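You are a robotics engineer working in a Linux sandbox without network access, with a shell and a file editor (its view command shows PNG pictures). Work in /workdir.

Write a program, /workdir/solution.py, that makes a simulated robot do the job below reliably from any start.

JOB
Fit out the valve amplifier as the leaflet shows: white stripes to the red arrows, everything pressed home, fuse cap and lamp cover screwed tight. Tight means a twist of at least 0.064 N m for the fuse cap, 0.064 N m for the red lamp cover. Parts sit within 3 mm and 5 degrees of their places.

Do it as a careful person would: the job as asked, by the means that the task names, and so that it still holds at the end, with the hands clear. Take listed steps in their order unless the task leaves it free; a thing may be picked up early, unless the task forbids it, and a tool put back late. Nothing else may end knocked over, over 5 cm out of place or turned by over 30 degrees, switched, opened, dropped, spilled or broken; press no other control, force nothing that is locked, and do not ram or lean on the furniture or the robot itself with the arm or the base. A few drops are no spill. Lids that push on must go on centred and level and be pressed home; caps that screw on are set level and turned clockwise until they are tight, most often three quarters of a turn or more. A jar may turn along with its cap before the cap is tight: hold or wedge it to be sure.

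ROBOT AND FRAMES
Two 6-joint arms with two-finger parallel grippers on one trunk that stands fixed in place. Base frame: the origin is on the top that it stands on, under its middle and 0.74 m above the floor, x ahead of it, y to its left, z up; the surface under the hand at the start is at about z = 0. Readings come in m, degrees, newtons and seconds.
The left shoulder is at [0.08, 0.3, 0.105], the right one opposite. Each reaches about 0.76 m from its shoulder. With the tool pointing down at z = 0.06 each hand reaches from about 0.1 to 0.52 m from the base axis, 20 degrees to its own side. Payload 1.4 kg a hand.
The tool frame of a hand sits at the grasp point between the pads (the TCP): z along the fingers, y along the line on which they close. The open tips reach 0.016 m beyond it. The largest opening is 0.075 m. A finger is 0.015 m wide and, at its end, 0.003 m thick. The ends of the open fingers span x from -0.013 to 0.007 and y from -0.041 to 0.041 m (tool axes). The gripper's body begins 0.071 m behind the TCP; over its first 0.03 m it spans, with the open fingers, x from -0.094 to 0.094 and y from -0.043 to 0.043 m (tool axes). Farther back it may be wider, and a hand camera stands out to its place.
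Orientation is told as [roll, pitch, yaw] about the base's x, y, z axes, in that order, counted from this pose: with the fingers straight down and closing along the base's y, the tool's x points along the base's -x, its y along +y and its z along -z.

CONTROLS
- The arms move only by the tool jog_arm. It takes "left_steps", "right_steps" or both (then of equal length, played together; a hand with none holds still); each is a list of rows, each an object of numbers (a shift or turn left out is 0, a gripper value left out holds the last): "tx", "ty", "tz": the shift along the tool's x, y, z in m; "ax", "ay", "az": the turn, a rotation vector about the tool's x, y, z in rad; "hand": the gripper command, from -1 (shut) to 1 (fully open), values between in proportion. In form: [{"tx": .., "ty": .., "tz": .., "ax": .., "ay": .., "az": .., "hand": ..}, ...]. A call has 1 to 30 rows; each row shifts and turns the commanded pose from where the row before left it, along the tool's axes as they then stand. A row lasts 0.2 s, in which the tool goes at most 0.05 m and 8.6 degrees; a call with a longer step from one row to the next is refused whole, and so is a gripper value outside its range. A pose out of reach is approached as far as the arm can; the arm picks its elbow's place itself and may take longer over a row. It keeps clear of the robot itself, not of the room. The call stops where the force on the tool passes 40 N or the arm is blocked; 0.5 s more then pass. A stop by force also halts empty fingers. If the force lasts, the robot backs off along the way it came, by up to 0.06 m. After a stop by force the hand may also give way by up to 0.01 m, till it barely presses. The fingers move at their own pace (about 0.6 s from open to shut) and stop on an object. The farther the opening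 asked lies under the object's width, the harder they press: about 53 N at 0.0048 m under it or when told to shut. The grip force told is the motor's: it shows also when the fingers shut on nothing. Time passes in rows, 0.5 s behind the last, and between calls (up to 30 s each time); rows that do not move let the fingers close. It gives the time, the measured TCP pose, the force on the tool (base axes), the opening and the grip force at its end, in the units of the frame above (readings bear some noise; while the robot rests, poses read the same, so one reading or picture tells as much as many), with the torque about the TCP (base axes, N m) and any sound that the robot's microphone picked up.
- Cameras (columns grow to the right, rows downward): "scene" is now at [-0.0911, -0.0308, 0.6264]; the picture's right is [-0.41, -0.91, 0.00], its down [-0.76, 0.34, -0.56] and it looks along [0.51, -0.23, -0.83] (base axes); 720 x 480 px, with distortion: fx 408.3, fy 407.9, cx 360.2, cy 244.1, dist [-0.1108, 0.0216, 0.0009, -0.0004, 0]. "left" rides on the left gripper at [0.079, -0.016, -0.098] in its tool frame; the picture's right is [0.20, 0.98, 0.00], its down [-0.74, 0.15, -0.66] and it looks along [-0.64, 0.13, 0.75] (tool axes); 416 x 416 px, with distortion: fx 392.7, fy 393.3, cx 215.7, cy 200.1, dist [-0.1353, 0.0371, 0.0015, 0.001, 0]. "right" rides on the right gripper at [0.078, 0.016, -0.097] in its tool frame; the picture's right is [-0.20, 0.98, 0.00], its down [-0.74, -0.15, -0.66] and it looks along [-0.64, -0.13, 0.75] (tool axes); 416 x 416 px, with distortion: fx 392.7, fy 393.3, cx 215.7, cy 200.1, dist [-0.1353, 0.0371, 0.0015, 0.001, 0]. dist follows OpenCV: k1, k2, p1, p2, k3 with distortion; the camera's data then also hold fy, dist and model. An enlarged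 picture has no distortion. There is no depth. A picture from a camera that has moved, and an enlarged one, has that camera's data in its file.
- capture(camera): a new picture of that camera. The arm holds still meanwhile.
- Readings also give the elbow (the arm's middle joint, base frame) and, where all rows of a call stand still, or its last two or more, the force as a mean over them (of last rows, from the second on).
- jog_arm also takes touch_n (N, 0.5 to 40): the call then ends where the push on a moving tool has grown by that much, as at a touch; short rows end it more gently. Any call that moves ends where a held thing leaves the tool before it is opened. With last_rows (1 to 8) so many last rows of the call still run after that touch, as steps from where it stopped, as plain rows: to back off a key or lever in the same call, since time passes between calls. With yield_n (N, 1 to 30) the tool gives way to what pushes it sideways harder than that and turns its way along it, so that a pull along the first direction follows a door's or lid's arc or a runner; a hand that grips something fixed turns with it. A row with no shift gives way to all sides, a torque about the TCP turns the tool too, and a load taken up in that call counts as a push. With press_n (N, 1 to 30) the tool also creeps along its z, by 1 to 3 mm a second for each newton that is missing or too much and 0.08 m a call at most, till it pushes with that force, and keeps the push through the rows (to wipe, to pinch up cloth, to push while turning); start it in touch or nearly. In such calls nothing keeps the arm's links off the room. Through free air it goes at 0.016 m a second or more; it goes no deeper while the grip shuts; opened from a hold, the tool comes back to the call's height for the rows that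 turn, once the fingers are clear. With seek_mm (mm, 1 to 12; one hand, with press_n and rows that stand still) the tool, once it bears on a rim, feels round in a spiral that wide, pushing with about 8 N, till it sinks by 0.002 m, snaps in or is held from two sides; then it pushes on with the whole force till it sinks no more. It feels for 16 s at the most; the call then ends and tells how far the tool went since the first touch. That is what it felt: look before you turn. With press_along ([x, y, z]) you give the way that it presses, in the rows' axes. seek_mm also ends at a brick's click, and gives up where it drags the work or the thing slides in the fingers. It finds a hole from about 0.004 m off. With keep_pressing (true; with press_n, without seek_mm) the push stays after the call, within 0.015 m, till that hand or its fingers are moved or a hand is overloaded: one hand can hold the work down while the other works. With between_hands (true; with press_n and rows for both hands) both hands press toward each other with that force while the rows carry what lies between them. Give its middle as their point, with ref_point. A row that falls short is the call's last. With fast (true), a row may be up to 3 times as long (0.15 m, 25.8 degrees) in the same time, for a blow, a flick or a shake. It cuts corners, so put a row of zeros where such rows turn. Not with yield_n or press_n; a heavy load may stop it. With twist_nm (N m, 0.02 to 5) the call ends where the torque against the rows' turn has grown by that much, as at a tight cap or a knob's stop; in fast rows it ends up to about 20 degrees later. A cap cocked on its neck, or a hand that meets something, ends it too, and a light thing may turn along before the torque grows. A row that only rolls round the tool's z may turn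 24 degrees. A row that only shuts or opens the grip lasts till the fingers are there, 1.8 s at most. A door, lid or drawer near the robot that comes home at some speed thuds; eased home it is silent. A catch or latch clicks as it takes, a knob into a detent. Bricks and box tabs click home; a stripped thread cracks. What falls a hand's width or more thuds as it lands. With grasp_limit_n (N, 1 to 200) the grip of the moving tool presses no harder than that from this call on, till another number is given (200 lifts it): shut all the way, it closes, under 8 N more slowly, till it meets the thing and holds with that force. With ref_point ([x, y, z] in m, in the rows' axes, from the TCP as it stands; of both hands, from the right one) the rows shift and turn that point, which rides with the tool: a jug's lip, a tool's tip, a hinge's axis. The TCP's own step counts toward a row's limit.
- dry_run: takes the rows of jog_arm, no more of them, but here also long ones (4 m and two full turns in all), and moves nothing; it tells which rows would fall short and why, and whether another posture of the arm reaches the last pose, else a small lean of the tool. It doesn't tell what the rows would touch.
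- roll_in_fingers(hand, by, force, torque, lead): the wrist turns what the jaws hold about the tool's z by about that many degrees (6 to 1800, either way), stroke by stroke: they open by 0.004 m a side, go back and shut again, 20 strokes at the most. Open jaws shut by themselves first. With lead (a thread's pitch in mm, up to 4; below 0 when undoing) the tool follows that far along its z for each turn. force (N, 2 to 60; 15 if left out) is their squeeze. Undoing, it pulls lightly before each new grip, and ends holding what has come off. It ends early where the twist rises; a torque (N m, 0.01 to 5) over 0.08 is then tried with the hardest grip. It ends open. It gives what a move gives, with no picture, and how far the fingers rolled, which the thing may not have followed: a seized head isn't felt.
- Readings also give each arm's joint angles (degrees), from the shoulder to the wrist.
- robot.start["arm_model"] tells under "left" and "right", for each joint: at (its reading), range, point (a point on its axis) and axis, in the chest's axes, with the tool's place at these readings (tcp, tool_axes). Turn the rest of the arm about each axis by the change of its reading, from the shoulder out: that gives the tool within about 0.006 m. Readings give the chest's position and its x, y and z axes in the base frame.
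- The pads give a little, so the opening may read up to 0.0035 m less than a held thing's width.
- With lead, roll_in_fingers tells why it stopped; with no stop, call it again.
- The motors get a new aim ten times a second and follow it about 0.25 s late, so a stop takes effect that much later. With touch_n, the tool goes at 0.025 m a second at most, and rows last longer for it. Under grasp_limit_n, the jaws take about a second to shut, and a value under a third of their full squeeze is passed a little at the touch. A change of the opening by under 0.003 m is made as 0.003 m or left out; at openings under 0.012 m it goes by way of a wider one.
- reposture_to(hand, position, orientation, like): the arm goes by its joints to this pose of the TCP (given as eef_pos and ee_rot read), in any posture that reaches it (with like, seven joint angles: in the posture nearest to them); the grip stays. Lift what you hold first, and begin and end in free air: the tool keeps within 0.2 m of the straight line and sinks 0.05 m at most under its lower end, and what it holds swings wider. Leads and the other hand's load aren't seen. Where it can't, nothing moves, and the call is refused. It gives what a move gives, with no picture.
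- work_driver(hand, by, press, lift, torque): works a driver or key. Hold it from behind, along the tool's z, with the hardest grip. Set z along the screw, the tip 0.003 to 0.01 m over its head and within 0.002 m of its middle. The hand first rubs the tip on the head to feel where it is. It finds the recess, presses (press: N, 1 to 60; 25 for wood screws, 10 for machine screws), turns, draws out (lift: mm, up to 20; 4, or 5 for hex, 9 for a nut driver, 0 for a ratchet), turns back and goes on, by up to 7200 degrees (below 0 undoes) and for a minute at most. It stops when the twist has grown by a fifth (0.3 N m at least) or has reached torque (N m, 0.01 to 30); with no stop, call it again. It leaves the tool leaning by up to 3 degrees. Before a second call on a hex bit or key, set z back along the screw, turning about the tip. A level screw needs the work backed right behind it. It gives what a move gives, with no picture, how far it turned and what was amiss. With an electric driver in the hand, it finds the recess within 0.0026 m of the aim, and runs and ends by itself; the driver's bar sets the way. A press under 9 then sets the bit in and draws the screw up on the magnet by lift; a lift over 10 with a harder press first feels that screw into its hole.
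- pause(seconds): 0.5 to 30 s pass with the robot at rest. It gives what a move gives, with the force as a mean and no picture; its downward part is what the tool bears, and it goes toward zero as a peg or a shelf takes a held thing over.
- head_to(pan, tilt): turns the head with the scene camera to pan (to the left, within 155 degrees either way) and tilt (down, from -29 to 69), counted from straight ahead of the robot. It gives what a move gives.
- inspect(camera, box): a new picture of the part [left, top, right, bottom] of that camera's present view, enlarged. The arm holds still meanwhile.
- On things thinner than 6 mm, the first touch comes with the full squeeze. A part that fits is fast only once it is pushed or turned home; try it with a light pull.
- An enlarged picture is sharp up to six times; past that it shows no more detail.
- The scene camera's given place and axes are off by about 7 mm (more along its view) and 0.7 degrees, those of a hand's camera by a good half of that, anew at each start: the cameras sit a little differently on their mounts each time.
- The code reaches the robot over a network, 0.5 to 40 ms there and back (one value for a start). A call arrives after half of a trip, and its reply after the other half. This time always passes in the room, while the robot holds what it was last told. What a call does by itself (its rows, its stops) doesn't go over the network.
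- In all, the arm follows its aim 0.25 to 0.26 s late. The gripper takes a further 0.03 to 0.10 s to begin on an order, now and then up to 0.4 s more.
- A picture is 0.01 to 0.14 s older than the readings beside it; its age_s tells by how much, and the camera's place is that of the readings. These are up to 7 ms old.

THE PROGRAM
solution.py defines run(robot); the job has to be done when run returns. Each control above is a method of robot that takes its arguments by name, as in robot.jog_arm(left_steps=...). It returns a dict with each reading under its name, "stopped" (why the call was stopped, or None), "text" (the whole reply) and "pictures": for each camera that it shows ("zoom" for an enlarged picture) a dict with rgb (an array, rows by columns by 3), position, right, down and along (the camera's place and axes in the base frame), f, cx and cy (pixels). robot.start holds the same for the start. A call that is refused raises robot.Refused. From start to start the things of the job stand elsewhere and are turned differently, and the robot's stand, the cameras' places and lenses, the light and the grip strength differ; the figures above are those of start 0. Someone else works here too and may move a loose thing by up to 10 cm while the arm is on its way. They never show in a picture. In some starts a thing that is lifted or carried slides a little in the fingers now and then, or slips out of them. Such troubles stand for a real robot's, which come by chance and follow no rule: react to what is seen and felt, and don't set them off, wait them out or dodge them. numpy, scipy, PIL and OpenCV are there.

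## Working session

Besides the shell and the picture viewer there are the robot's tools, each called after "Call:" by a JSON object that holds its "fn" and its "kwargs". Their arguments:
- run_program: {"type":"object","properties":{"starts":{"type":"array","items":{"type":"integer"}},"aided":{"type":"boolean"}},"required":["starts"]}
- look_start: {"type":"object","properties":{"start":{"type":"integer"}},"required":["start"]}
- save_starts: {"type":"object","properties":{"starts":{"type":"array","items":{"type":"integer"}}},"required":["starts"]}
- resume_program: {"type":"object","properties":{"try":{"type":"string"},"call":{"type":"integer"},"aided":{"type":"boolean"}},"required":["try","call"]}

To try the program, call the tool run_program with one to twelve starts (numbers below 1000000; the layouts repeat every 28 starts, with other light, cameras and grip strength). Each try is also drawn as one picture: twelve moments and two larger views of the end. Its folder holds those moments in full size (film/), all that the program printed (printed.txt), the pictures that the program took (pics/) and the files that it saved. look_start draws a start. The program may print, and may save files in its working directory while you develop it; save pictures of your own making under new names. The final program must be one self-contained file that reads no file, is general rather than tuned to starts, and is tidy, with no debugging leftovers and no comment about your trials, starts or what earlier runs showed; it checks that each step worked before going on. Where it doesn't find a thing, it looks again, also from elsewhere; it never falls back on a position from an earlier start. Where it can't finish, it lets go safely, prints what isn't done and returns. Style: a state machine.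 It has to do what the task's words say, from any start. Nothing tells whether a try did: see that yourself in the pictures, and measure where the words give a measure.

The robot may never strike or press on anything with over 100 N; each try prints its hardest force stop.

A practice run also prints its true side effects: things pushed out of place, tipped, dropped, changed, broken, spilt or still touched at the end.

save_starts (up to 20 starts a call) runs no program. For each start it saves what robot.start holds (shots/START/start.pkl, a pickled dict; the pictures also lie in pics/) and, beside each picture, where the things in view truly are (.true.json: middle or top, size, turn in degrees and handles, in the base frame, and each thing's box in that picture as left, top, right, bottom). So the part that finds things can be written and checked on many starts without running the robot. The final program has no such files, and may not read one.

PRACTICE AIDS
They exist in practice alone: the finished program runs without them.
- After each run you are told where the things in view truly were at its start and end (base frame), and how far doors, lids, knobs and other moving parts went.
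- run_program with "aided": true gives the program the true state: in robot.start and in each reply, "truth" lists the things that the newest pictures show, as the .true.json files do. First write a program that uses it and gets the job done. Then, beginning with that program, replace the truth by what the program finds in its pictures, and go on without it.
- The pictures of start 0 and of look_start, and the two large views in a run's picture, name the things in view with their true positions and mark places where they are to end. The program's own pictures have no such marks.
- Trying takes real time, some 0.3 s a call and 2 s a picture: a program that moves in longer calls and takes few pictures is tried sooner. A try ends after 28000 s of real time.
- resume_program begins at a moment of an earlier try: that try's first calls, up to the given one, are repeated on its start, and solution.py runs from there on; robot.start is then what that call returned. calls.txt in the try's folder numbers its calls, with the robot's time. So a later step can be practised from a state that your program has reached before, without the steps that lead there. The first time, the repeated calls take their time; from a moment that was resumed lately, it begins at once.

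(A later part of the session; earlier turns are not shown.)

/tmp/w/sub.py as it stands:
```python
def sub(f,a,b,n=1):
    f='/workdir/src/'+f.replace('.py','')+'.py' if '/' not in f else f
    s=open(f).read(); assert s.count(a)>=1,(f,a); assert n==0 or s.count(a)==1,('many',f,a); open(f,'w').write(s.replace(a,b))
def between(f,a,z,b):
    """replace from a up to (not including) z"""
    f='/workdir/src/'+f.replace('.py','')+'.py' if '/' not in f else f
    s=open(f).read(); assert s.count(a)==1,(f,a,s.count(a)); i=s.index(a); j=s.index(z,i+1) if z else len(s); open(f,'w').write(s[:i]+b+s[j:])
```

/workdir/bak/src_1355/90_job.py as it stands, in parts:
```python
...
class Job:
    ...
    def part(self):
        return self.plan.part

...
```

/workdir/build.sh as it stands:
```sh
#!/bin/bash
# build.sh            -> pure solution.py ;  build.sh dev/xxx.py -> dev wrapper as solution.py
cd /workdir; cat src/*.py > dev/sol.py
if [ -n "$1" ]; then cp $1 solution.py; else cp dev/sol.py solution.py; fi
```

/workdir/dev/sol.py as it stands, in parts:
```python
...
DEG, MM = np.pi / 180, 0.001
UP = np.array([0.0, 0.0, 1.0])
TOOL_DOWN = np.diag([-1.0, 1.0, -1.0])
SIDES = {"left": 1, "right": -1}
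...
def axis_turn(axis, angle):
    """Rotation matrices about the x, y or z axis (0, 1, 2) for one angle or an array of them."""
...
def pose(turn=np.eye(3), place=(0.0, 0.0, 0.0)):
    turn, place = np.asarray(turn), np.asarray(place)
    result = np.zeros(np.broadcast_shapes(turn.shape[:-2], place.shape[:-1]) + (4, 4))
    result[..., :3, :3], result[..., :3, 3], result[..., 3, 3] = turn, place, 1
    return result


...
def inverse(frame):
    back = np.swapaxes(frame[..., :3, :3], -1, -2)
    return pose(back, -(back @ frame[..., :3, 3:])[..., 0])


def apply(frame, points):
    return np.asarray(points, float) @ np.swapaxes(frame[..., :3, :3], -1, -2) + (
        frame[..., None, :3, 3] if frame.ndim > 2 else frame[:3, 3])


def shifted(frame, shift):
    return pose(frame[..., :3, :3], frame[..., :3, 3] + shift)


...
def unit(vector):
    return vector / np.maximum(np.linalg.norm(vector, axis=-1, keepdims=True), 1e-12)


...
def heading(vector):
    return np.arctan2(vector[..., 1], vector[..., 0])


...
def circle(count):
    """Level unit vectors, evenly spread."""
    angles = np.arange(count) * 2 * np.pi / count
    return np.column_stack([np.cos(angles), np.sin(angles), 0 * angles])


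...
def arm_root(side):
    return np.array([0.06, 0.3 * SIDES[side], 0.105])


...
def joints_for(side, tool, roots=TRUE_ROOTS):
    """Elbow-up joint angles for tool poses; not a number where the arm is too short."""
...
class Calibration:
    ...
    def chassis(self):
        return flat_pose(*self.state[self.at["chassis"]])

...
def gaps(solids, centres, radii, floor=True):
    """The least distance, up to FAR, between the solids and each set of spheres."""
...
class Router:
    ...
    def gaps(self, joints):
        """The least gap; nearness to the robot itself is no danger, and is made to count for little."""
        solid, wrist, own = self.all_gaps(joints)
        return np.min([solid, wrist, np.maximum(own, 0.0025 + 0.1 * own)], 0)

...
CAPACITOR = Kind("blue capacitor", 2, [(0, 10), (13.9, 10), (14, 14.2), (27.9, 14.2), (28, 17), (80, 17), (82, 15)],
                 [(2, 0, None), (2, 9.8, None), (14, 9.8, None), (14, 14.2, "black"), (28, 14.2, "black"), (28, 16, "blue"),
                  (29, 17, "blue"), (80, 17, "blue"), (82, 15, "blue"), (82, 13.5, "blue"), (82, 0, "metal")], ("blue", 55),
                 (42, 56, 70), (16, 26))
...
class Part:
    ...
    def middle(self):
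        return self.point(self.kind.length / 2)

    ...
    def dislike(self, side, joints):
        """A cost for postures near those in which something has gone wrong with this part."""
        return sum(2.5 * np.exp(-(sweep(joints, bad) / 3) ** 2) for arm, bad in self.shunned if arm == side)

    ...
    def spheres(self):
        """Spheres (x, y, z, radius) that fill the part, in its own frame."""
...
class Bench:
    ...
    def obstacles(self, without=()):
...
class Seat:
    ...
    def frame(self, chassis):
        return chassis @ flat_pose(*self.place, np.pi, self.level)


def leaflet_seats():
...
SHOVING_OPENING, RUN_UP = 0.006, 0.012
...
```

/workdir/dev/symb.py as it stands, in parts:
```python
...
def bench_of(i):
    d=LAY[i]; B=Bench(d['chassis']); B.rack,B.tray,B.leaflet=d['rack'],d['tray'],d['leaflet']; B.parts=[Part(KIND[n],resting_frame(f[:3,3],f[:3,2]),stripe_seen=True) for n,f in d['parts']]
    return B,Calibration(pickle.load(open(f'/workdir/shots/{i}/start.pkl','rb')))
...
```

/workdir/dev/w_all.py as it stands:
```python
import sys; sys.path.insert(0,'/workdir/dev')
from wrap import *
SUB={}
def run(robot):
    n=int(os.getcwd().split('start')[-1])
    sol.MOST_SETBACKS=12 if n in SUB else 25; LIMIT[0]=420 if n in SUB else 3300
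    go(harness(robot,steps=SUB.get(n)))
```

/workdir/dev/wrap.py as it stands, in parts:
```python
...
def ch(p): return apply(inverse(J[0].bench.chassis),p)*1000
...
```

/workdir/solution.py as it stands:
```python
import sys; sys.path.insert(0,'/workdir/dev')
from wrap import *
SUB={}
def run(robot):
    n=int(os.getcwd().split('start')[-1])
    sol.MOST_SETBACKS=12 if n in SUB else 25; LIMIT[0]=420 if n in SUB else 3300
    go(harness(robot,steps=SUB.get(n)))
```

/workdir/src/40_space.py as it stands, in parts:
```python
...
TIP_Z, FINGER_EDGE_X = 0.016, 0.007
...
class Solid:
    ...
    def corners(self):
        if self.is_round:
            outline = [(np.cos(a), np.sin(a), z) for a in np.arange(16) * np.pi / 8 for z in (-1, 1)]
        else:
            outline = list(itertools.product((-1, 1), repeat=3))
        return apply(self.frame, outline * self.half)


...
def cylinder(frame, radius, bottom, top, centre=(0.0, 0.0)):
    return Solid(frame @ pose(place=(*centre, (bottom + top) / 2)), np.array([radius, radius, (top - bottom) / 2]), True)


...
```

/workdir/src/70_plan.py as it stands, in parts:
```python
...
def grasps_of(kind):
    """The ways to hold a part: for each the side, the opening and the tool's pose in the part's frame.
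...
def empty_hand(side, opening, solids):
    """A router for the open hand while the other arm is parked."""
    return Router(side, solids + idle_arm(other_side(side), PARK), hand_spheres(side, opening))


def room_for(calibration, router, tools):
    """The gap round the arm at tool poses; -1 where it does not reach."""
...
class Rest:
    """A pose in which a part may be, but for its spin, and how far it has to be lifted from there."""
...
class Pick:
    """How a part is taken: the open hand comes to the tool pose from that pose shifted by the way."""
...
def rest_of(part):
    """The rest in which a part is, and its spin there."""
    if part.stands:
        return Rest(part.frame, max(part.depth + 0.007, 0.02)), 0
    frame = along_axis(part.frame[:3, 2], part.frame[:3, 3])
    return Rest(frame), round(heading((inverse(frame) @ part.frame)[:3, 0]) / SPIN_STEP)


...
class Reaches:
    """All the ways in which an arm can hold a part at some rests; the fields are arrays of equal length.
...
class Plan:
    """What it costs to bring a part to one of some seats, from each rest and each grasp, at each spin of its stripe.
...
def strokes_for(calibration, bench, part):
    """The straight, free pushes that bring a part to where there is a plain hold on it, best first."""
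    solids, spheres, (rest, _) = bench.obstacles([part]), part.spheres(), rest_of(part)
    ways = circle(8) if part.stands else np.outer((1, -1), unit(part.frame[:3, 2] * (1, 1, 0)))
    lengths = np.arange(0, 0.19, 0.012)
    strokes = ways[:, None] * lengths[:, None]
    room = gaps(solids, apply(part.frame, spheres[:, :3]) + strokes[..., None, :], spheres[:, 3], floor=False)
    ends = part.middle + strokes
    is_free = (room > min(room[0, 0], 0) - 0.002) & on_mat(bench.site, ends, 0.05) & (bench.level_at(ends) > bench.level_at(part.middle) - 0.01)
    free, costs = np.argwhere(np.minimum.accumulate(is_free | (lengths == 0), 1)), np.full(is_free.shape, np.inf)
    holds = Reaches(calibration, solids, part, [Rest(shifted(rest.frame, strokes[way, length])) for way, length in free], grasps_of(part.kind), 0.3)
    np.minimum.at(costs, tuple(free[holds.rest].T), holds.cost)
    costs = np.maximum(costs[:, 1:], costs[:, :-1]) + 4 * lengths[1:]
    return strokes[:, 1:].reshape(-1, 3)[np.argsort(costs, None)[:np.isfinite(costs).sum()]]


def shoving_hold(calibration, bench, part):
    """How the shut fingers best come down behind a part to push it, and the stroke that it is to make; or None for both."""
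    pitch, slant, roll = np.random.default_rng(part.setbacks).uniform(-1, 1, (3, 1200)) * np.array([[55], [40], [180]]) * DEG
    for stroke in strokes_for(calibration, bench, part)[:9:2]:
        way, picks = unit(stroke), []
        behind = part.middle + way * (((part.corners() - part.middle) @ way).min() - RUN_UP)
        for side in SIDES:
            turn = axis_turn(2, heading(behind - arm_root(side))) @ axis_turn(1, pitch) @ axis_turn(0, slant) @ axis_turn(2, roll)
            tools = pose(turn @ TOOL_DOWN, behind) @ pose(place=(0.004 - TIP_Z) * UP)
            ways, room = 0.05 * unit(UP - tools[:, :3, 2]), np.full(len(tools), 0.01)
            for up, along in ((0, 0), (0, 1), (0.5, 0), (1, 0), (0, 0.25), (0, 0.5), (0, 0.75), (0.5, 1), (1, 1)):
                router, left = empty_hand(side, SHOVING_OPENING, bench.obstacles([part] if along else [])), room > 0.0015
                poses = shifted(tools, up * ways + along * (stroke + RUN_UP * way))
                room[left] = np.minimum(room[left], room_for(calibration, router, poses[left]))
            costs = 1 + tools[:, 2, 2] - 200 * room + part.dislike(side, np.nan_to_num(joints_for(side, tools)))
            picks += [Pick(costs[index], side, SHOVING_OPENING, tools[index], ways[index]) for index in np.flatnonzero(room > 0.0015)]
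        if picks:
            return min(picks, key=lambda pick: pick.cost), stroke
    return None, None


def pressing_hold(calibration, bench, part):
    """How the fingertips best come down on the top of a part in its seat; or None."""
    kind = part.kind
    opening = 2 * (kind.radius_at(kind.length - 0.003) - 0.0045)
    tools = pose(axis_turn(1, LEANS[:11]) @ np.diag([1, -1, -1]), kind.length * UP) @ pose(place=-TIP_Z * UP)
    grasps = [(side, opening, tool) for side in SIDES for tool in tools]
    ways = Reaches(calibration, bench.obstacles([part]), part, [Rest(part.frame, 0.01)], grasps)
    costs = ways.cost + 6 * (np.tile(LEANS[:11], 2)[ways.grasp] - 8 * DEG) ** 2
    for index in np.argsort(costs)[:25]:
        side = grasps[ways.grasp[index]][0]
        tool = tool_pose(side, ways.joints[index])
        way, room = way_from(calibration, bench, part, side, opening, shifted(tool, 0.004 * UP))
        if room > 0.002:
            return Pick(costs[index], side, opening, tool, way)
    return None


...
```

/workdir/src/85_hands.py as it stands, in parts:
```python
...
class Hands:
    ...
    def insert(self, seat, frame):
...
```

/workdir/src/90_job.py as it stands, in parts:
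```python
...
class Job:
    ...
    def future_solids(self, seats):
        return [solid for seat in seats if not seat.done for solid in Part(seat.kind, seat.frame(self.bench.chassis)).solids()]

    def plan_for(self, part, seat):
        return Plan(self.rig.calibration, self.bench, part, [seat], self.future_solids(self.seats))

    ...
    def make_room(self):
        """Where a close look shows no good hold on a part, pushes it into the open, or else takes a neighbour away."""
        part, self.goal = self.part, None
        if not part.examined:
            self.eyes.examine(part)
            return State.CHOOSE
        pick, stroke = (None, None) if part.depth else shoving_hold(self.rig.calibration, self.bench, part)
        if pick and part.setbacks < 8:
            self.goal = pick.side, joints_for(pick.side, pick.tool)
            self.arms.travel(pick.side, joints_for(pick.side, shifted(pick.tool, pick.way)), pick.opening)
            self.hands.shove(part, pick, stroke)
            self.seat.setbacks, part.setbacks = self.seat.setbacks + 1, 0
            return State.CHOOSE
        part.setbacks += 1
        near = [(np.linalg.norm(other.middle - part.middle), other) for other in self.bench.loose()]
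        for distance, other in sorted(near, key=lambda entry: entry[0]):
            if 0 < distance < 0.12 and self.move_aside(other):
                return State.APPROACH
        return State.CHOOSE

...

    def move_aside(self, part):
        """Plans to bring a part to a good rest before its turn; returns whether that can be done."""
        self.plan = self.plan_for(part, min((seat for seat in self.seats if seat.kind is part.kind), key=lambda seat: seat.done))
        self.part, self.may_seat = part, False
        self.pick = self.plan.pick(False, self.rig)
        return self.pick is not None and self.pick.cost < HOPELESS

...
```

```bash
cd /workdir; ./build.sh dev/w_all.py; cat > /tmp/w/sv13b.py <<'E'
import sys; sys.path.insert(0,'/workdir/dev')
from symb import *
np.set_printoptions(precision=1,suppress=True,linewidth=220)
B,C=bench_of(13); ch=lambda v:apply(inverse(B.chassis),v)*1000
print('rack',ch(B.rack[:3,3]),heading(B.rack[:3,0])/DEG,'chassis',B.chassis[:3,3],'leaflet',ch(B.leaflet[:3,3]))
for p in B.parts: print(p.kind.name,ch(p.middle),p.frame[:3,2]*100)
p=[p for p in B.parts if p.kind is CAPACITOR and abs(ch(p.middle)[1]-209)<8][0]
solids, spheres, (rest, _) = B.obstacles([p]), p.spheres(), rest_of(p)
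lengths = np.arange(0, 0.25, 0.012)
for d in (-9,-6,-3,0,3,6,9):
  for s in (1,-1):
    way=s*axis_turn(2,d*DEG)@unit(p.frame[:3,2]*(1,1,0))
    st=way*lengths[:,None]
    room = gaps(solids, apply(p.frame, spheres[:, :3]) + st[..., None, :], spheres[:, 3], floor=False)
    holds = Reaches(C, solids, p, [Rest(shifted(rest.frame, x)) for x in st], grasps_of(p.kind), 0.3)
    c=np.full(len(st),9.); np.minimum.at(c,holds.rest,holds.cost)
    print(d,s,room*1000); print('    ',c)
E
cd dev; python /tmp/w/sv13b.py; ls /workdir/runs/044_start97 | head
```

```text
rack [ 19.5 288.    0. ] -2.0517472475699593e-15 chassis [ 0.3 -0.2  0. ] leaflet [187. -20.   0.]
white fuse [ -72.5 -260.    24. ] [  0.   0. 100.]
pilot bulb [ 244.5 -269.    13. ] [  0.   0. 100.]
tall valve [-210.5  102.    15. ] [-28.5  95.9   0. ]
tall valve [147.5  59.   15. ] [-69.5 -71.9   0. ]
rectifier valve [224.5 319.   17. ] [12.8 98.8  8.7]
blue capacitor [-58.5 371.   17. ] [-99.7   7.9   0. ]
blue capacitor [ 25.5 209.   16. ] [99.9 -4.8  0. ]
short valve [-161.5  362.    14. ] [16.2 98.7 -1.7]
short valve [-218.5  228.    14. ] [-73.7 -67.6  -1.7]
short valve [-11.5 257.   46. ] [  0.   0. 100.]
valve shield [-164.5   -6.    18. ] [-76.   64.9   0. ]
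valve shield [ 116.5 -297.    26. ] [47.4 88.   0. ]
valve shield [141.5 -32.   18. ] [-7.7 99.7  0. ]
fuse cap [-163.5 -285.     9. ] [  0.   0. 100.]
red lamp cover [ -71.5 -409.     9. ] [-35.6  93.   -8.7]
cream knob [  50.5 -407.     9. ] [  0.   0. 100.]
cream knob [-256.5 -383.     9. ] [  0.   0. 100.]
cream knob [-219.5 -248.     9. ] [  0.   0. 100.]
cream knob [ 219.5 -340.     9. ] [  0.   0. 100.]
-9 1 [  0.   -0.1  -2.5  -5.   -6.6  -8.2  -9.5  -9.4  -6.9  -8.9   2.8  -5.3  -6.   -6.   -5.6  -6.2  -8.  -19.5 -30.7 -31.5 -31.5]
     [9.  9.  9.  9.  9.  9.  9.  9.  0.7 0.6 0.6 1.  9.  9.  9.  9.  9.  9.  9.  9.  9. ]
-9 -1 [  0.   -2.4  -4.9  -7.3  -9.8 -12.  -12.  -12.  -14.  -16.5 -18.8 -20.5 -21.5 -18.5  -7.   -7.6 -14.6 -12.3 -16.7 -16.  -11.9]
     [9.  9.  9.  9.  9.  9.  9.  9.  9.  9.  9.  9.  9.  0.1 0.1 0.1 0.1 0.1 0.1 0.1 1.2]
-6 1 [  0.    0.5  -1.3  -3.1  -4.1  -5.1  -6.9  -5.1  -2.5  -3.7   4.   -5.9  -6.7  -6.3  -6.9  -7.7  -9.5 -20.8 -27.  -28.8 -30.6]
     [9.  9.  9.  9.  9.  9.  9.  9.  0.9 0.2 0.2 0.5 1.1 9.  9.  9.  9.  9.  9.  9.  9. ]
-6 -1 [  0.   -1.8  -3.6  -5.5  -7.3  -9.1 -10.9 -12.  -12.  -12.  -12.7 -13.7 -14.7 -16.5  -5.4  -9.3 -16.9 -17.3 -16.  -14.2 -17. ]
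     [9.  9.  9.  9.  9.  9.  9.  9.  9.  9.  9.  9.  1.  0.1 0.1 0.1 0.1 0.1 0.1 0.1 0.2]
-3 1 [  0.    1.1  -0.1  -1.3  -1.6  -2.   -3.2  -0.8  -0.2   1.9   3.6  -6.7  -7.5  -7.2  -7.4  -7.8 -10.2 -20.1 -21.3 -22.  -22. ]
     [9.  9.  9.  9.  9.  9.  9.  9.  9.  0.3 0.2 0.2 0.5 1.1 9.  9.  9.  9.  9.  9.  9. ]
-3 -1 [  0.   -1.2  -2.4  -3.6  -4.8  -6.   -7.2  -8.4  -9.6 -10.8 -12.  -12.  -12.  -12.   -4.3  -3.2 -12.1 -17.4 -18.4 -18.3 -14.6]
     [9.  9.  9.  9.  9.  9.  9.  9.  9.  9.  9.  9.  0.8 0.1 0.1 0.1 0.1 0.1 0.1 0.1 9. ]
0 1 [  0.    0.6   1.2   0.6   0.9   1.1   0.6   3.6   4.1   5.2   5.1  -2.1  -3.5  -6.3  -3.   -2.6  -8.8  -9.4 -10.  -10.6 -11.1]
     [9.  9.  9.  9.  9.  9.  9.  9.  9.  0.3 0.3 0.3 0.5 1.2 9.  9.  9.  9.  9.  9.  9. ]
0 -1 [  0.   -0.6  -1.1  -1.7  -2.3  -2.9  -3.4  -4.   -4.6  -5.2  -5.7  -5.5  -6.   -5.8  -3.7   3.2  -5.2 -13.6 -18.7 -15.9 -17.3]
     [9.  9.  9.  9.  9.  9.  9.  9.  9.  9.  9.  9.  0.7 0.1 0.1 0.1 0.1 0.1 0.1 0.9 9. ]
3 1 [ 0.  -0.  -0.1 -0.1 -0.2 -0.3 -0.3 -0.4 -0.4 -0.5  0.   1.4  1.5  1.9  3.2  3.5  1.2  1.3  1.3  1.4  1.4]
     [9.  9.  9.  9.  9.  9.  9.  9.  9.  0.3 0.3 0.3 0.6 1.4 9.  9.  9.  9.  9.  9.  9. ]
3 -1 [  0.    0.1   0.1   0.2   0.2   0.3   0.3   0.4   0.4   0.5   0.6   0.8   1.5   2.4   2.8  10.    2.   -6.  -13.8 -19.  -17.8]
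     [9.  9.  9.  9.  9.  9.  9.  9.  9.  9.  9.  9.  0.7 0.1 0.1 0.1 0.1 0.1 0.1 0.2 9. ]
6 1 [ 0.  -0.7 -1.4 -2.  -2.7 -3.4 -4.1 -4.8 -5.4 -6.1 -4.8 -5.5 -2.9 -2.1  9.1 12.1 11.3 11.9 12.6 13.3 14. ]
     [9.  9.  9.  9.  9.  9.  9.  9.  9.  0.4 0.5 1.  0.7 1.4 1.5 1.5 1.2 1.4 1.4 1.5 9. ]
6 -1 [  0.    0.7   1.    0.3  -0.4  -1.1  -1.8  -2.4  -3.1  -3.8  -4.5  -5.2  -5.8  -1.2  10.8  16.9   9.6   2.   -5.5 -12.7 -11. ]
     [9.  9.  9.  9.  9.  9.  9.  9.  9.  9.  9.  9.  0.7 0.1 0.1 0.1 0.1 0.1 0.1 0.1 0.1]
9 1 [  0.   -1.3  -2.6  -3.9  -5.2  -6.5  -7.8  -9.1 -10.5 -11.8 -11.1  -9.9 -10.4  -4.    7.9  19.6  17.7  15.4  16.2  15.1  16.8]
     [9.  9.  9.  9.  9.  9.  9.  9.  9.  0.4 0.5 0.4 0.3 0.5 0.6 1.2 1.1 1.1 1.1 1.2 1.4]
9 -1 [  0.    1.   -0.3  -1.6  -2.9  -4.2  -5.5  -6.8  -8.1  -9.4 -10.7 -12.1 -13.4  -2.1   9.8  21.7  17.5  10.5   3.4  -3.5  -1.3]
     [9.  9.  9.  9.  9.  9.  9.  9.  9.  9.  9.  0.8 0.3 0.1 0.1 0.1 0.1 0.1 0.1 0.1 0.1]
calls.txt
film
film.png
log.txt
m
pics
printed.txt
solution.py
```

```bash
cd /workdir; sed -n '/^def hand_spheres/,/^def own_arm/p' src/40_space.py; cd /tmp/w; python - <<'E'
from sub import *
sub('70_plan',"ways = circle(8) if part.stands else np.outer((1, -1), unit(part.frame[:3, 2] * (1, 1, 0)))",
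"""veers = np.add.outer((0, 180), (-6, -3, 0, 3, 6)).ravel() * DEG
    ways = circle(8) if part.stands else axis_turn(2, veers) @ unit(part.frame[:3, 2] * (1, 1, 0))""")
E
cd /workdir; ./build.sh dev/w_all.py; cat > /tmp/w/sv13c.py <<'E'
import sys; sys.path.insert(0,'/workdir/dev')
from symb import *
np.set_printoptions(precision=1,suppress=True,linewidth=220)
B,C=bench_of(13); ch=lambda v:apply(inverse(B.chassis),v)*1000
p=[p for p in B.parts if p.kind is CAPACITOR and abs(ch(p.middle)[1]-209)<8][0]
S=strokes_for(C,B,p); print(S*1000)
bench=B;part=p;calibration=C
pitch, slant, roll = np.random.default_rng(part.setbacks).uniform(-1, 1, (3, 3000)) * np.array([[55], [40], [180]]) * DEG
for stroke in S[:12]:
    way=unit(stroke)
    behind = part.middle + way * (((part.corners() - part.middle) @ way).min() - RUN_UP)
    for side in SIDES:
        turn = axis_turn(2, heading(behind - arm_root(side))) @ axis_turn(1, pitch) @ axis_turn(0, slant) @ axis_turn(2, roll)
        tools = pose(turn @ TOOL_DOWN, behind) @ pose(place=(0.004 - TIP_Z) * UP)
        ways, room = 0.05 * unit(UP - tools[:, :3, 2]), np.full(len(tools), 0.01); o=[]
        for up, along in ((0, 0), (0, 1), (0.5, 0), (1, 0), (0, 0.25), (0, 0.5), (0, 0.75), (0.5, 1), (1, 1)):
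            router, left = empty_hand(side, SHOVING_OPENING, bench.obstacles([part] if along else [])), room > 0.0015
            poses = shifted(tools, up * ways + along * (stroke + RUN_UP * way))
            room[left] = np.minimum(room[left], room_for(calibration, router, poses[left])); o.append((room>.0015).sum())
        print(stroke*1000,side,np.array(o))
E
cd dev; python /tmp/w/sv13c.py
```

```text
def hand_spheres(side, opening):
    """Spheres (x, y, z, radius) that fill the hand, in the tool's frame."""
    spheres = []
    for z in (0.0145, 0.008, 0.0, -0.01, -0.022, -0.036, -0.052):
        thickness = finger_thickness(z)
        radius = min(thickness / 2, 0.006)
        for x in np.linspace(FINGER_EDGE_X - radius, finger_back(z) + radius, 2 if z > 0 else 3 if z > -0.03 else 4):
            for out in {radius, thickness - radius}:
                spheres += [(x, sign * (opening / 2 + out), z, radius) for sign in (-1, 1)]
    spheres += [(x, y, -0.076, 0.016) for x in (-0.084, -0.059, -0.034, -0.009) for y in (-0.031, 0, 0.031)]
    spheres += [(-0.044, 0, z, 0.032) for z in (-0.11, -0.145)] + [(-0.085, 0, -0.102, 0.018)]
    spheres += [(x, -0.016 * SIDES[side] * (x + 0.02) / 0.1, -0.122, 0.01) for x in (0.0, 0.025, 0.05)]
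    return np.array(spheres + [(0.085, -0.016 * SIDES[side], -0.109, 0.022)])


LINK_SPHERES = [np.array(spheres) for spheres in (
    [(0, 0, 0.18, 0.048), (0, 0, UPPER_ARM, 0.06)],
    [(0.03, 0, 0.05, 0.058)] + [(x, 0, 0.06, 0.042) for x in (0.09, 0.15, 0.2)],
    [(0, 0, 0, 0.045), (0.05, 0, -0.02, 0.04), (0.06, 0, -0.065, 0.045), (0, 0, -WRIST_DROP, 0.036)])]
KEEP_OFF = [(rod(start, end, 0), distances) for start, end, distances in (
    ((0.06, 0.3, 0), (0.06, 0.3, 0.105), (0.139, 0, 0.082)), ((0.06, 0.22, -0.02), (0.06, 0.38, -0.02), (0.142, 0, 0.087)),
    ((0.06, -0.3, 0), (0.06, -0.3, 0.105), (0.139, 0, 0.082)), ((0.06, -0.22, -0.02), (0.06, -0.38, -0.02), (0.142, 0.163, 0.087)),
    ((0, 0, -0.1), (0, 0, 0), (0.147, 0, 0)), ((0, 0, 0.15), (-0.1, 0, 0.57), (0, 0.095, 0)))]


def arm_spheres(side, joints, on_tool):
    """Centres and radii of the spheres of the arm's links and of those that ride on the tool."""
    frames = link_frames(side, np.reshape(joints, (-1, 6)))
    sets = LINK_SPHERES + [on_tool]
    centres = [apply(frame, spheres[..., :3]) for frame, spheres in zip(frames[:3] + frames[-1:], sets)]
    return np.concatenate(centres, -2), np.concatenate([spheres[..., 3].ravel()[:spheres.shape[-2]] for spheres in sets])


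def own_arm_gaps(side, joints):
[[ 119.9   -5.7    0. ]
 [-168.    -0.8    0. ]
 [ 120.     0.5    0. ]
 [-180.    -0.8    0. ]
 [ 132.     0.6    0. ]
 [ 144.     0.6    0. ]
 [-156.    -0.7    0. ]
 [ 156.     0.7    0. ]]
[119.9  -5.7   0. ] left [5 0 0 0 0 0 0 0 0]
[119.9  -5.7   0. ] right [9 0 0 0 0 0 0 0 0]
[-168.    -0.8    0. ] left [26 14 14 14  3  0  0  0  0]
[-168.    -0.8    0. ] right [1 1 0 0 0 0 0 0 0]
[120.    0.5   0. ] left [30  0  0  0  0  0  0  0  0]
[120.    0.5   0. ] right [23  0  0  0  0  0  0  0  0]
[-180.    -0.8    0. ] left [26 17 17 17  2  0  0  0  0]
[-180.    -0.8    0. ] right [1 1 0 0 0 0 0 0 0]
[132.    0.6   0. ] left [30  0  0  0  0  0  0  0  0]
[132.    0.6   0. ] right [23  0  0  0  0  0  0  0  0]
[144.    0.6   0. ] left [30  0  0  0  0  0  0  0  0]
[144.    0.6   0. ] right [23  0  0  0  0  0  0  0  0]
[-156.    -0.7    0. ] left [26  8  8  8  1  0  0  0  0]
[-156.    -0.7    0. ] right [1 1 0 0 0 0 0 0 0]
[156.    0.7   0. ] left [30  0  0  0  0  0  0  0  0]
[156.    0.7   0. ] right [23  1  1  1  0  0  0  0  0]
```

```bash
cd /workdir; cat > /tmp/w/sv13c.py <<'E'
import sys; sys.path.insert(0,'/workdir/dev')
from symb import *
np.set_printoptions(precision=1,suppress=True,linewidth=220)
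B,C=bench_of(13); ch=lambda v:apply(inverse(B.chassis),v)*1000
p=[p for p in B.parts if p.kind is CAPACITOR and abs(ch(p.middle)[1]-209)<8][0]
seats=leaflet_seats()
for s in seats[:4]:
    q=[q for q in B.parts if q.kind is s.kind and not q.fitted and q is not p][0]; q.frame=s.frame(B.chassis); q.fitted=True; print(s.place)
bench=B;part=p;calibration=C
for rm in (0,1):
  if rm: B.parts=[q for q in B.parts if not q.in_rack]
  S=strokes_for(C,B,p)
  pitch, slant, roll,h = np.random.default_rng(part.setbacks).uniform(-1, 1, (4, 5000)) * np.array([[55], [40], [180],[1/DEG]]) * DEG
  for stroke in S[:12]:
    way=unit(stroke)
    behind = part.middle + way * (((part.corners() - part.middle) @ way).min() - RUN_UP)
    for side in SIDES:
        turn = axis_turn(2, heading(behind - arm_root(side))) @ axis_turn(1, pitch) @ axis_turn(0, slant) @ axis_turn(2, roll)
        tools = pose(turn @ TOOL_DOWN, behind+.5*p.kind.radius*UP) @ pose(place=(0.004 - TIP_Z) * UP)
        ways, room = 0.05 * unit(UP - tools[:, :3, 2]), np.full(len(tools), 0.01); o=[]
        for up, along in ((0, 0), (0, 1), (0.5, 0), (1, 0), (0, 0.25), (0, 0.5), (0, 0.75), (0.5, 1), (1, 1)):
            router, left = empty_hand(side, SHOVING_OPENING, bench.obstacles([part] if along else [])), room > 0.0015
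            poses = shifted(tools, up * ways + along * (stroke + RUN_UP * way))
            room[left] = np.minimum(room[left], room_for(calibration, router, poses[left])); o.append((room>.0015).sum())
        k=np.argmax(room)
        print(stroke*1000,side,np.array(o),'%.1f'%(room.max()*1000),tools[k,:3,2]*100,tools[k,:3,0]*100)
E
cd dev; python /tmp/w/sv13c.py
```

```text
(0.062, 0.096)
(0.062, 0.034)
(0.062, -0.032)
(-0.002, -0.062)
[119.9  -5.7   0. ] left [190   1   1   1   0   0   0   0   0] 1.5 [ 75.5 -19.9 -62.5] [-65.5 -19.  -73.1]
[119.9  -5.7   0. ] right [210   5   5   5   0   0   0   0   0] 1.5 [ 41.7  36.5 -83.3] [-10.3 -89.1 -44.2]
[-168.    -0.8    0. ] left [203  87  87  83  50   0   0   0   0] 1.5 [ -6.2 -41.4 -90.8] [-10.9 -90.2  41.9]
[-168.    -0.8    0. ] right [1 1 0 0 0 0 0 0 0] 0.7 [ 32.4 -15.6 -93.3] [-91.9 -28.6 -27.2]
[120.    0.5   0. ] left [169   6   6   6   0   0   0   0   0] 1.4 [  1.3 -43.9 -89.8] [ 26.7  86.7 -42. ]
[120.    0.5   0. ] right [200  13  13  13   0   0   0   0   0] 1.5 [ 24.2   7.8 -96.7] [ 21.1 -97.7  -2.6]
[-180.    -0.8    0. ] left [203 119 117 111  73   0   0   0   0] 1.5 [ -6.2 -41.4 -90.8] [-10.9 -90.2  41.9]
[-180.    -0.8    0. ] right [1 1 0 0 0 0 0 0 0] 0.7 [ 32.4 -15.6 -93.3] [-91.9 -28.6 -27.2]
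[132.    0.6   0. ] left [169   9   9   9   0   0   0   0   0] 1.4 [  1.3 -43.9 -89.8] [ 26.7  86.7 -42. ]
[132.    0.6   0. ] right [200  15  15  15   0   0   0   0   0] 1.5 [ 24.2   7.8 -96.7] [ 21.1 -97.7  -2.6]
[144.    0.6   0. ] left [169  13  13  13   0   0   0   0   0] 1.4 [  1.3 -43.9 -89.8] [ 26.7  86.7 -42. ]
[144.    0.6   0. ] right [200  16  16  16   3   0   0   0   0] 1.5 [ 24.2   7.8 -96.7] [ 21.1 -97.7  -2.6]
[-156.    -0.7    0. ] left [203  56  56  56  31   0   0   0   0] 1.5 [ -6.2 -41.4 -90.8] [-10.9 -90.2  41.9]
[-156.    -0.7    0. ] right [1 1 0 0 0 0 0 0 0] 0.7 [ 32.4 -15.6 -93.3] [-91.9 -28.6 -27.2]
[156.    0.7   0. ] left [169  16  16  16   1   0   0   0   0] 1.5 [ 39.9 -71.6 -57.3] [86.8 49.6 -1.6]
[156.    0.7   0. ] right [200  24  24  24   5   0   0   0   0] 1.5 [ 24.2   7.8 -96.7] [ 21.1 -97.7  -2.6]
[119.9  -5.7   0. ] left [445 144 144 144 142 140 135 135 134] 4.4 [  0.9 -63.4 -77.4] [ -7.3  77.1 -63.3]
[119.9  -5.7   0. ] right [358  33  33  33  33  30  27  22  12] 3.5 [ 45.3   3.1 -89.1] [-26.7 -94.9 -16.8]
[-168.    -0.8    0. ] left [212 200 190 173 151 149 149 149 149] 5.6 [ -1.4 -43.1 -90.2] [-100.     2.4    0.4]
[-168.    -0.8    0. ] right [1 1 0 0 0 0 0 0 0] 0.7 [ 32.4 -15.6 -93.3] [-91.9 -28.6 -27.2]
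[120.    0.5   0. ] left [417 187 187 187 185 180 176 174 174] 5.3 [  9.2 -58.6 -80.5] [ -1.8  80.7 -59. ]
[120.    0.5   0. ] right [362  57  57  57  57  51  49  42  28] 4.3 [ 53.5   7.2 -84.2] [-17.9 -96.4 -19.7]
[-180.    -0.8    0. ] left [212 198 187 171 149 147 147 147 147] 5.6 [ -1.4 -43.1 -90.2] [-100.     2.4    0.4]
[-180.    -0.8    0. ] right [1 1 0 0 0 0 0 0 0] 0.7 [ 32.4 -15.6 -93.3] [-91.9 -28.6 -27.2]
[132.    0.6   0. ] left [417 192 192 192 190 177 169 168 168] 5.3 [  9.2 -58.6 -80.5] [ -1.8  80.7 -59. ]
[132.    0.6   0. ] right [362  45  45  45  45  41  39  26  22] 4.1 [ 55.5   2.2 -83.2] [-30.  -92.7 -22.4]
[144.    0.6   0. ] left [417 182 182 182 180 164 157 157 156] 5.3 [  9.2 -58.6 -80.5] [ -1.8  80.7 -59. ]
[144.    0.6   0. ] right [362  32  32  32  32  23  19  16  11] 3.0 [ 58.6 -14.9 -79.6] [-58.6 -75.7 -28.9]
[-156.    -0.7    0. ] left [212 201 191 174 152 150 150 150 150] 5.6 [ -1.4 -43.1 -90.2] [-100.     2.4    0.4]
[-156.    -0.7    0. ] right [1 1 0 0 0 0 0 0 0] 0.7 [ 32.4 -15.6 -93.3] [-91.9 -28.6 -27.2]
[156.    0.7   0. ] left [417 182 182 182 178 150 146 146 144] 5.3 [  9.2 -58.6 -80.5] [ -1.8  80.7 -59. ]
[156.    0.7   0. ] right [362  29  29  29  27  19  14  10   9] 3.0 [ 58.6 -14.9 -79.6] [-58.6 -75.7 -28.9]
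```

```bash
cd /tmp/w; python - <<'E'
from sub import *
sub('70_plan',"behind = part.middle + way * (((part.corners() - part.middle) @ way).min() - RUN_UP)",
"behind = part.middle + way * (((part.corners() - part.middle) @ way).min() - RUN_UP) + part.kind.radius / 2 * UP")
sub('70_plan',"uniform(-1, 1, (3, 1200))","uniform(-1, 1, (3, 3000))")
sub('70_plan',"for stroke in strokes_for(calibration, bench, part)[:9:2]:\n        way, picks = unit(stroke), []\n",
"picks = []\n    for rank, stroke in enumerate(strokes_for(calibration, bench, part)[:6]):\n        way = unit(stroke)\n")
between('70_plan',"            costs = 1 + tools[:, 2, 2] - 200 * room","def pressing_hold",
'''            costs = 1 + tools[:, 2, 2] - 200 * room + 0.05 * rank + part.dislike(side, np.nan_to_num(joints_for(side, tools)))
            picks += [(Pick(costs[index], side, SHOVING_OPENING, tools[index], ways[index]), stroke) for index in np.flatnonzero(room > 0.002)]
    return min(picks, key=lambda entry: entry[0].cost, default=(None, None))


''')
sub('70_plan',"[part] if along else [])), room > 0.0015","[part] if along else [])), room > 0.002")
sub('90_job',"""    def plan_for(self, part, seat):
        return Plan(self.rig.calibration, self.bench, part, [seat], self.future_solids(self.seats))""",
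"""    def plan_for(self, part, seat, kept_free=()):
        return Plan(self.rig.calibration, self.bench, part, [seat], self.future_solids(self.seats) + list(kept_free))""")
sub('90_job',"if 0 < distance < 0.12 and self.move_aside(other):","if 0 < distance < 0.12 and self.move_aside(other, [cylinder(pose(), 0.11, 0, 0.03, part.middle[:2])]):")
sub('90_job',"def move_aside(self, part):","def move_aside(self, part, kept_free=()):")
sub('90_job',"""        self.plan = self.plan_for(part, min((seat for seat in self.seats if seat.kind is part.kind), key=lambda seat: seat.done))
""","""        own = [seat for seat in self.seats if seat.kind is part.kind]
        self.plan = self.plan_for(part, min(own, key=lambda seat: seat.done), kept_free)
""")
E
cd /workdir; cat /tmp/w/sub.py; sed -n '/^def shoving_hold/,/^def pressing/p' src/70_plan.py; grep -n "^def cylinder" -A6 src/40_space.py
```

```text
def sub(f,a,b,n=1):
    f='/workdir/src/'+f.replace('.py','')+'.py' if '/' not in f else f
    s=open(f).read(); assert s.count(a)>=1,(f,a); assert n==0 or s.count(a)==1,('many',f,a); open(f,'w').write(s.replace(a,b))
def between(f,a,z,b):
    """replace from a up to (not including) z"""
    f='/workdir/src/'+f.replace('.py','')+'.py' if '/' not in f else f
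    s=open(f).read(); assert s.count(a)==1,(f,a,s.count(a)); i=s.index(a); j=s.index(z,i+1) if z else len(s); open(f,'w').write(s[:i]+b+s[j:])
def shoving_hold(calibration, bench, part):
    """How the shut fingers best come down behind a part to push it, and the stroke that it is to make; or None for both."""
    pitch, slant, roll = np.random.default_rng(part.setbacks).uniform(-1, 1, (3, 3000)) * np.array([[55], [40], [180]]) * DEG
    picks = []
    for rank, stroke in enumerate(strokes_for(calibration, bench, part)[:6]):
        way = unit(stroke)
        behind = part.middle + way * (((part.corners() - part.middle) @ way).min() - RUN_UP) + part.kind.radius / 2 * UP
        for side in SIDES:
            turn = axis_turn(2, heading(behind - arm_root(side))) @ axis_turn(1, pitch) @ axis_turn(0, slant) @ axis_turn(2, roll)
            tools = pose(turn @ TOOL_DOWN, behind) @ pose(place=(0.004 - TIP_Z) * UP)
            ways, room = 0.05 * unit(UP - tools[:, :3, 2]), np.full(len(tools), 0.01)
            for up, along in ((0, 0), (0, 1), (0.5, 0), (1, 0), (0, 0.25), (0, 0.5), (0, 0.75), (0.5, 1), (1, 1)):
                router, left = empty_hand(side, SHOVING_OPENING, bench.obstacles([part] if along else [])), room > 0.002
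                poses = shifted(tools, up * ways + along * (stroke + RUN_UP * way))
                room[left] = np.minimum(room[left], room_for(calibration, router, poses[left]))
            costs = 1 + tools[:, 2, 2] - 200 * room + 0.05 * rank + part.dislike(side, np.nan_to_num(joints_for(side, tools)))
            picks += [(Pick(costs[index], side, SHOVING_OPENING, tools[index], ways[index]), stroke) for index in np.flatnonzero(room > 0.002)]
    return min(picks, key=lambda entry: entry[0].cost, default=(None, None))


def pressing_hold(calibration, bench, part):
38:def cylinder(frame, radius, bottom, top, centre=(0.0, 0.0)):
39-    return Solid(frame @ pose(place=(*centre, (bottom + top) / 2)), np.array([radius, radius, (top - bottom) / 2]), True)
40-
41-
42-def rod(start, end, radius):
43-    return cylinder(along_axis(np.subtract(end, start), start), radius, 0, np.linalg.norm(np.subtract(end, start)))
44-
```

```bash
cd /workdir; ls runs | tail -20; grep -v "search cpu\|hover miss\|twist\|push" runs/044_start100/log.txt | grep -n "" | awk -F: '$0 ~ /bulb/ {if(!f) f=$1} END{print f}'; grep -n "TROUBLE\|===" runs/044_start100/log.txt | cut -c1-170 | tail -42
```

```text
042_start62
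042_start63
042_start64
042_start66
043_start60
044_start100
044_start101
044_start103
044_start104
044_start105
044_start107
044_start108
044_start109
044_start110
044_start111
044_start97
044_start98
045_start0
045_start1
045_start2
4
275: 586 choose cpu 2.6 === short valve at [-236.6 -218.7   14.1] stands 0 may_seat 1 cost 2.5 right
295: 630 choose cpu 2.3 === short valve at [-73.2 260.   46. ] stands 1 may_seat 1 cost 0.8 right
318: 661 choose cpu 1.5 === short valve at [-230.2  120.    14.5] stands 0 may_seat 1 cost 4.8 right
330: 683 choose cpu 1.8 === short valve at [-236.6 -218.7   14.1] stands 0 may_seat 1 cost 2.6 right
348: 727 choose cpu 1.8 === short valve at [-73.4 259.5  46. ] stands 1 may_seat 1 cost 0.7 right
378: 773 choose cpu 0.8 === short valve at [-247.3  373.6   13. ] stands 0 may_seat 1 cost 4.3 right
390: 796 choose cpu 0.9 === short valve at [-236.6 -218.7   14.1] stands 0 may_seat 1 cost 2.7 right
406: 838 choose cpu 0.8 === short valve at [-74.1 258.5  46. ] stands 1 may_seat 1 cost 0.8 right
428: 866 choose cpu 2.1 === valve shield at [-124.2 -430.3   17.5] stands 0 may_seat 1 cost 2.7 right
440: 894 choose cpu 2.3 === valve shield at [-236.8 -318.7   35. ] stands 1 may_seat 1 cost 0.6 right
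463: 951 choose cpu 1.1 === valve shield at [  72.5 -227.3   24.5] stands 0 may_seat 1 cost 3.5 right
476: 977 choose cpu 1.1 === valve shield at [-236.8 -318.7   17.5] stands 0 may_seat 1 cost 1.9 right
488:1003 choose cpu 1.1 === valve shield at [-210.7  281.2   35. ] stands 1 may_seat 1 cost 0.5 right
521:1089 choose cpu 1.9 === valve shield at [  88.4 -475.6   16.5] stands 0 may_seat 1 cost 9.5 right
533:1120 choose cpu 1.3 === valve shield at [-160.5  381.1   17.5] stands 0 may_seat 1 cost 2.2 left
544:1143 choose cpu 1.3 === valve shield at [-210.7  281.2   35. ] stands 1 may_seat 1 cost 0.8 right
578:1215 choose cpu 0.2 === white fuse at [ -72.6 -260.1   23.4] stands 1 may_seat 1 cost 0.8 right
596:1246 choose cpu 0.4 === pilot bulb at [ 124.8 -196.8   12.9] stands 1 may_seat 1 cost 0.9 right
603:1264 TROUBLE in grasp : the fingers did not close on the pilot bulb
606:1266 choose cpu 0.5 === pilot bulb at [ 123.5 -197.1   12.7] stands 1 may_seat 1 cost 1.5 right
619:1293 choose cpu 2.7 === pilot bulb at [-161.   106.1    4.5] stands 0 may_seat 1 cost 9.8 right
631:1323 choose cpu 2.5 === pilot bulb at [-235.9  156.3    4.5] stands 0 may_seat 1 cost 9.8 right
643:1352 choose cpu 2.4 === pilot bulb at [-235.9  156.3    4.5] stands 0 may_seat 1 cost 9.8 right
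654:1380 choose cpu 0.4 === pilot bulb at [-235.9  156.3   11.3] stands 0 may_seat 1 cost 1.9 right
668:1408 choose cpu 0.4 === pilot bulb at [-160.5  381.1   11.3] stands 0 may_seat 1 cost 1.8 right
705:1472 TROUBLE in look_again : the pilot bulb does not show in its seat
734:1551 choose cpu 7.8 === pilot bulb at [ -16.7 -136.3   68.7] stands 1 may_seat 1 cost 9.7 right
736:1561 TROUBLE in approach : there is no hold on the pilot bulb
739:1561 choose cpu 8.0 === pilot bulb at [ -18.2 -119.7   68.2] stands 1 may_seat 1 cost 10.0 right
752:1603 choose cpu 4.7 === pilot bulb at [-236.8 -318.7    4.5] stands 0 may_seat 1 cost 9.7 right
763:1628 choose cpu 1.3 === pilot bulb at [-236.8 -318.7    4.5] stands 0 may_seat 1 cost 9.4 right
775:1651 choose cpu 0.5 === pilot bulb at [-161.5 -168.9   13. ] stands 1 may_seat 1 cost 0.5 right
791:1672 choose cpu 1.0 === fuse cap at [ -85.9 -295.1   16.3] stands 1 may_seat 1 cost 0.7 right
837:1786 choose cpu 1.0 === red lamp cover at [ 148.7 -151.     9.2] stands 0 may_seat 1 cost 4.9 right
849:1810 choose cpu 0.9 === red lamp cover at [-160.5  381.1    9.8] stands 0 may_seat 1 cost 2.8 left
861:1834 choose cpu 1.1 === red lamp cover at [-42.  286.1  34.5] stands 1 may_seat 1 cost 0.6 right
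900:1953 choose cpu 3.7 === cream knob at [-180.7 -257.7    8.7] stands 1 may_seat 1 cost 0.5 right
920:1987 choose cpu 3.0 === cream knob at [-195.4 -374.1    8.3] stands 1 may_seat 1 cost 0.6 right
943:2033 choose cpu 2.0 === cream knob at [-123.4  -77.7    8.6] stands 1 may_seat 1 cost 1.2 right
949:2047 TROUBLE in grasp : the right arm has stopped: stopped in row 4 (right hand): the force on the tool passed its limit at 47 N (the readings are from after the stop
954:2054 choose cpu 2.0 === cream knob at [ 220.8 -278.3    8.2] stands 1 may_seat 1 cost 1.6 right
976:2094 choose cpu 1.0 === cream knob at [-124.2  -77.6    8.1] stands 1 may_seat 1 cost 1.8 right
```

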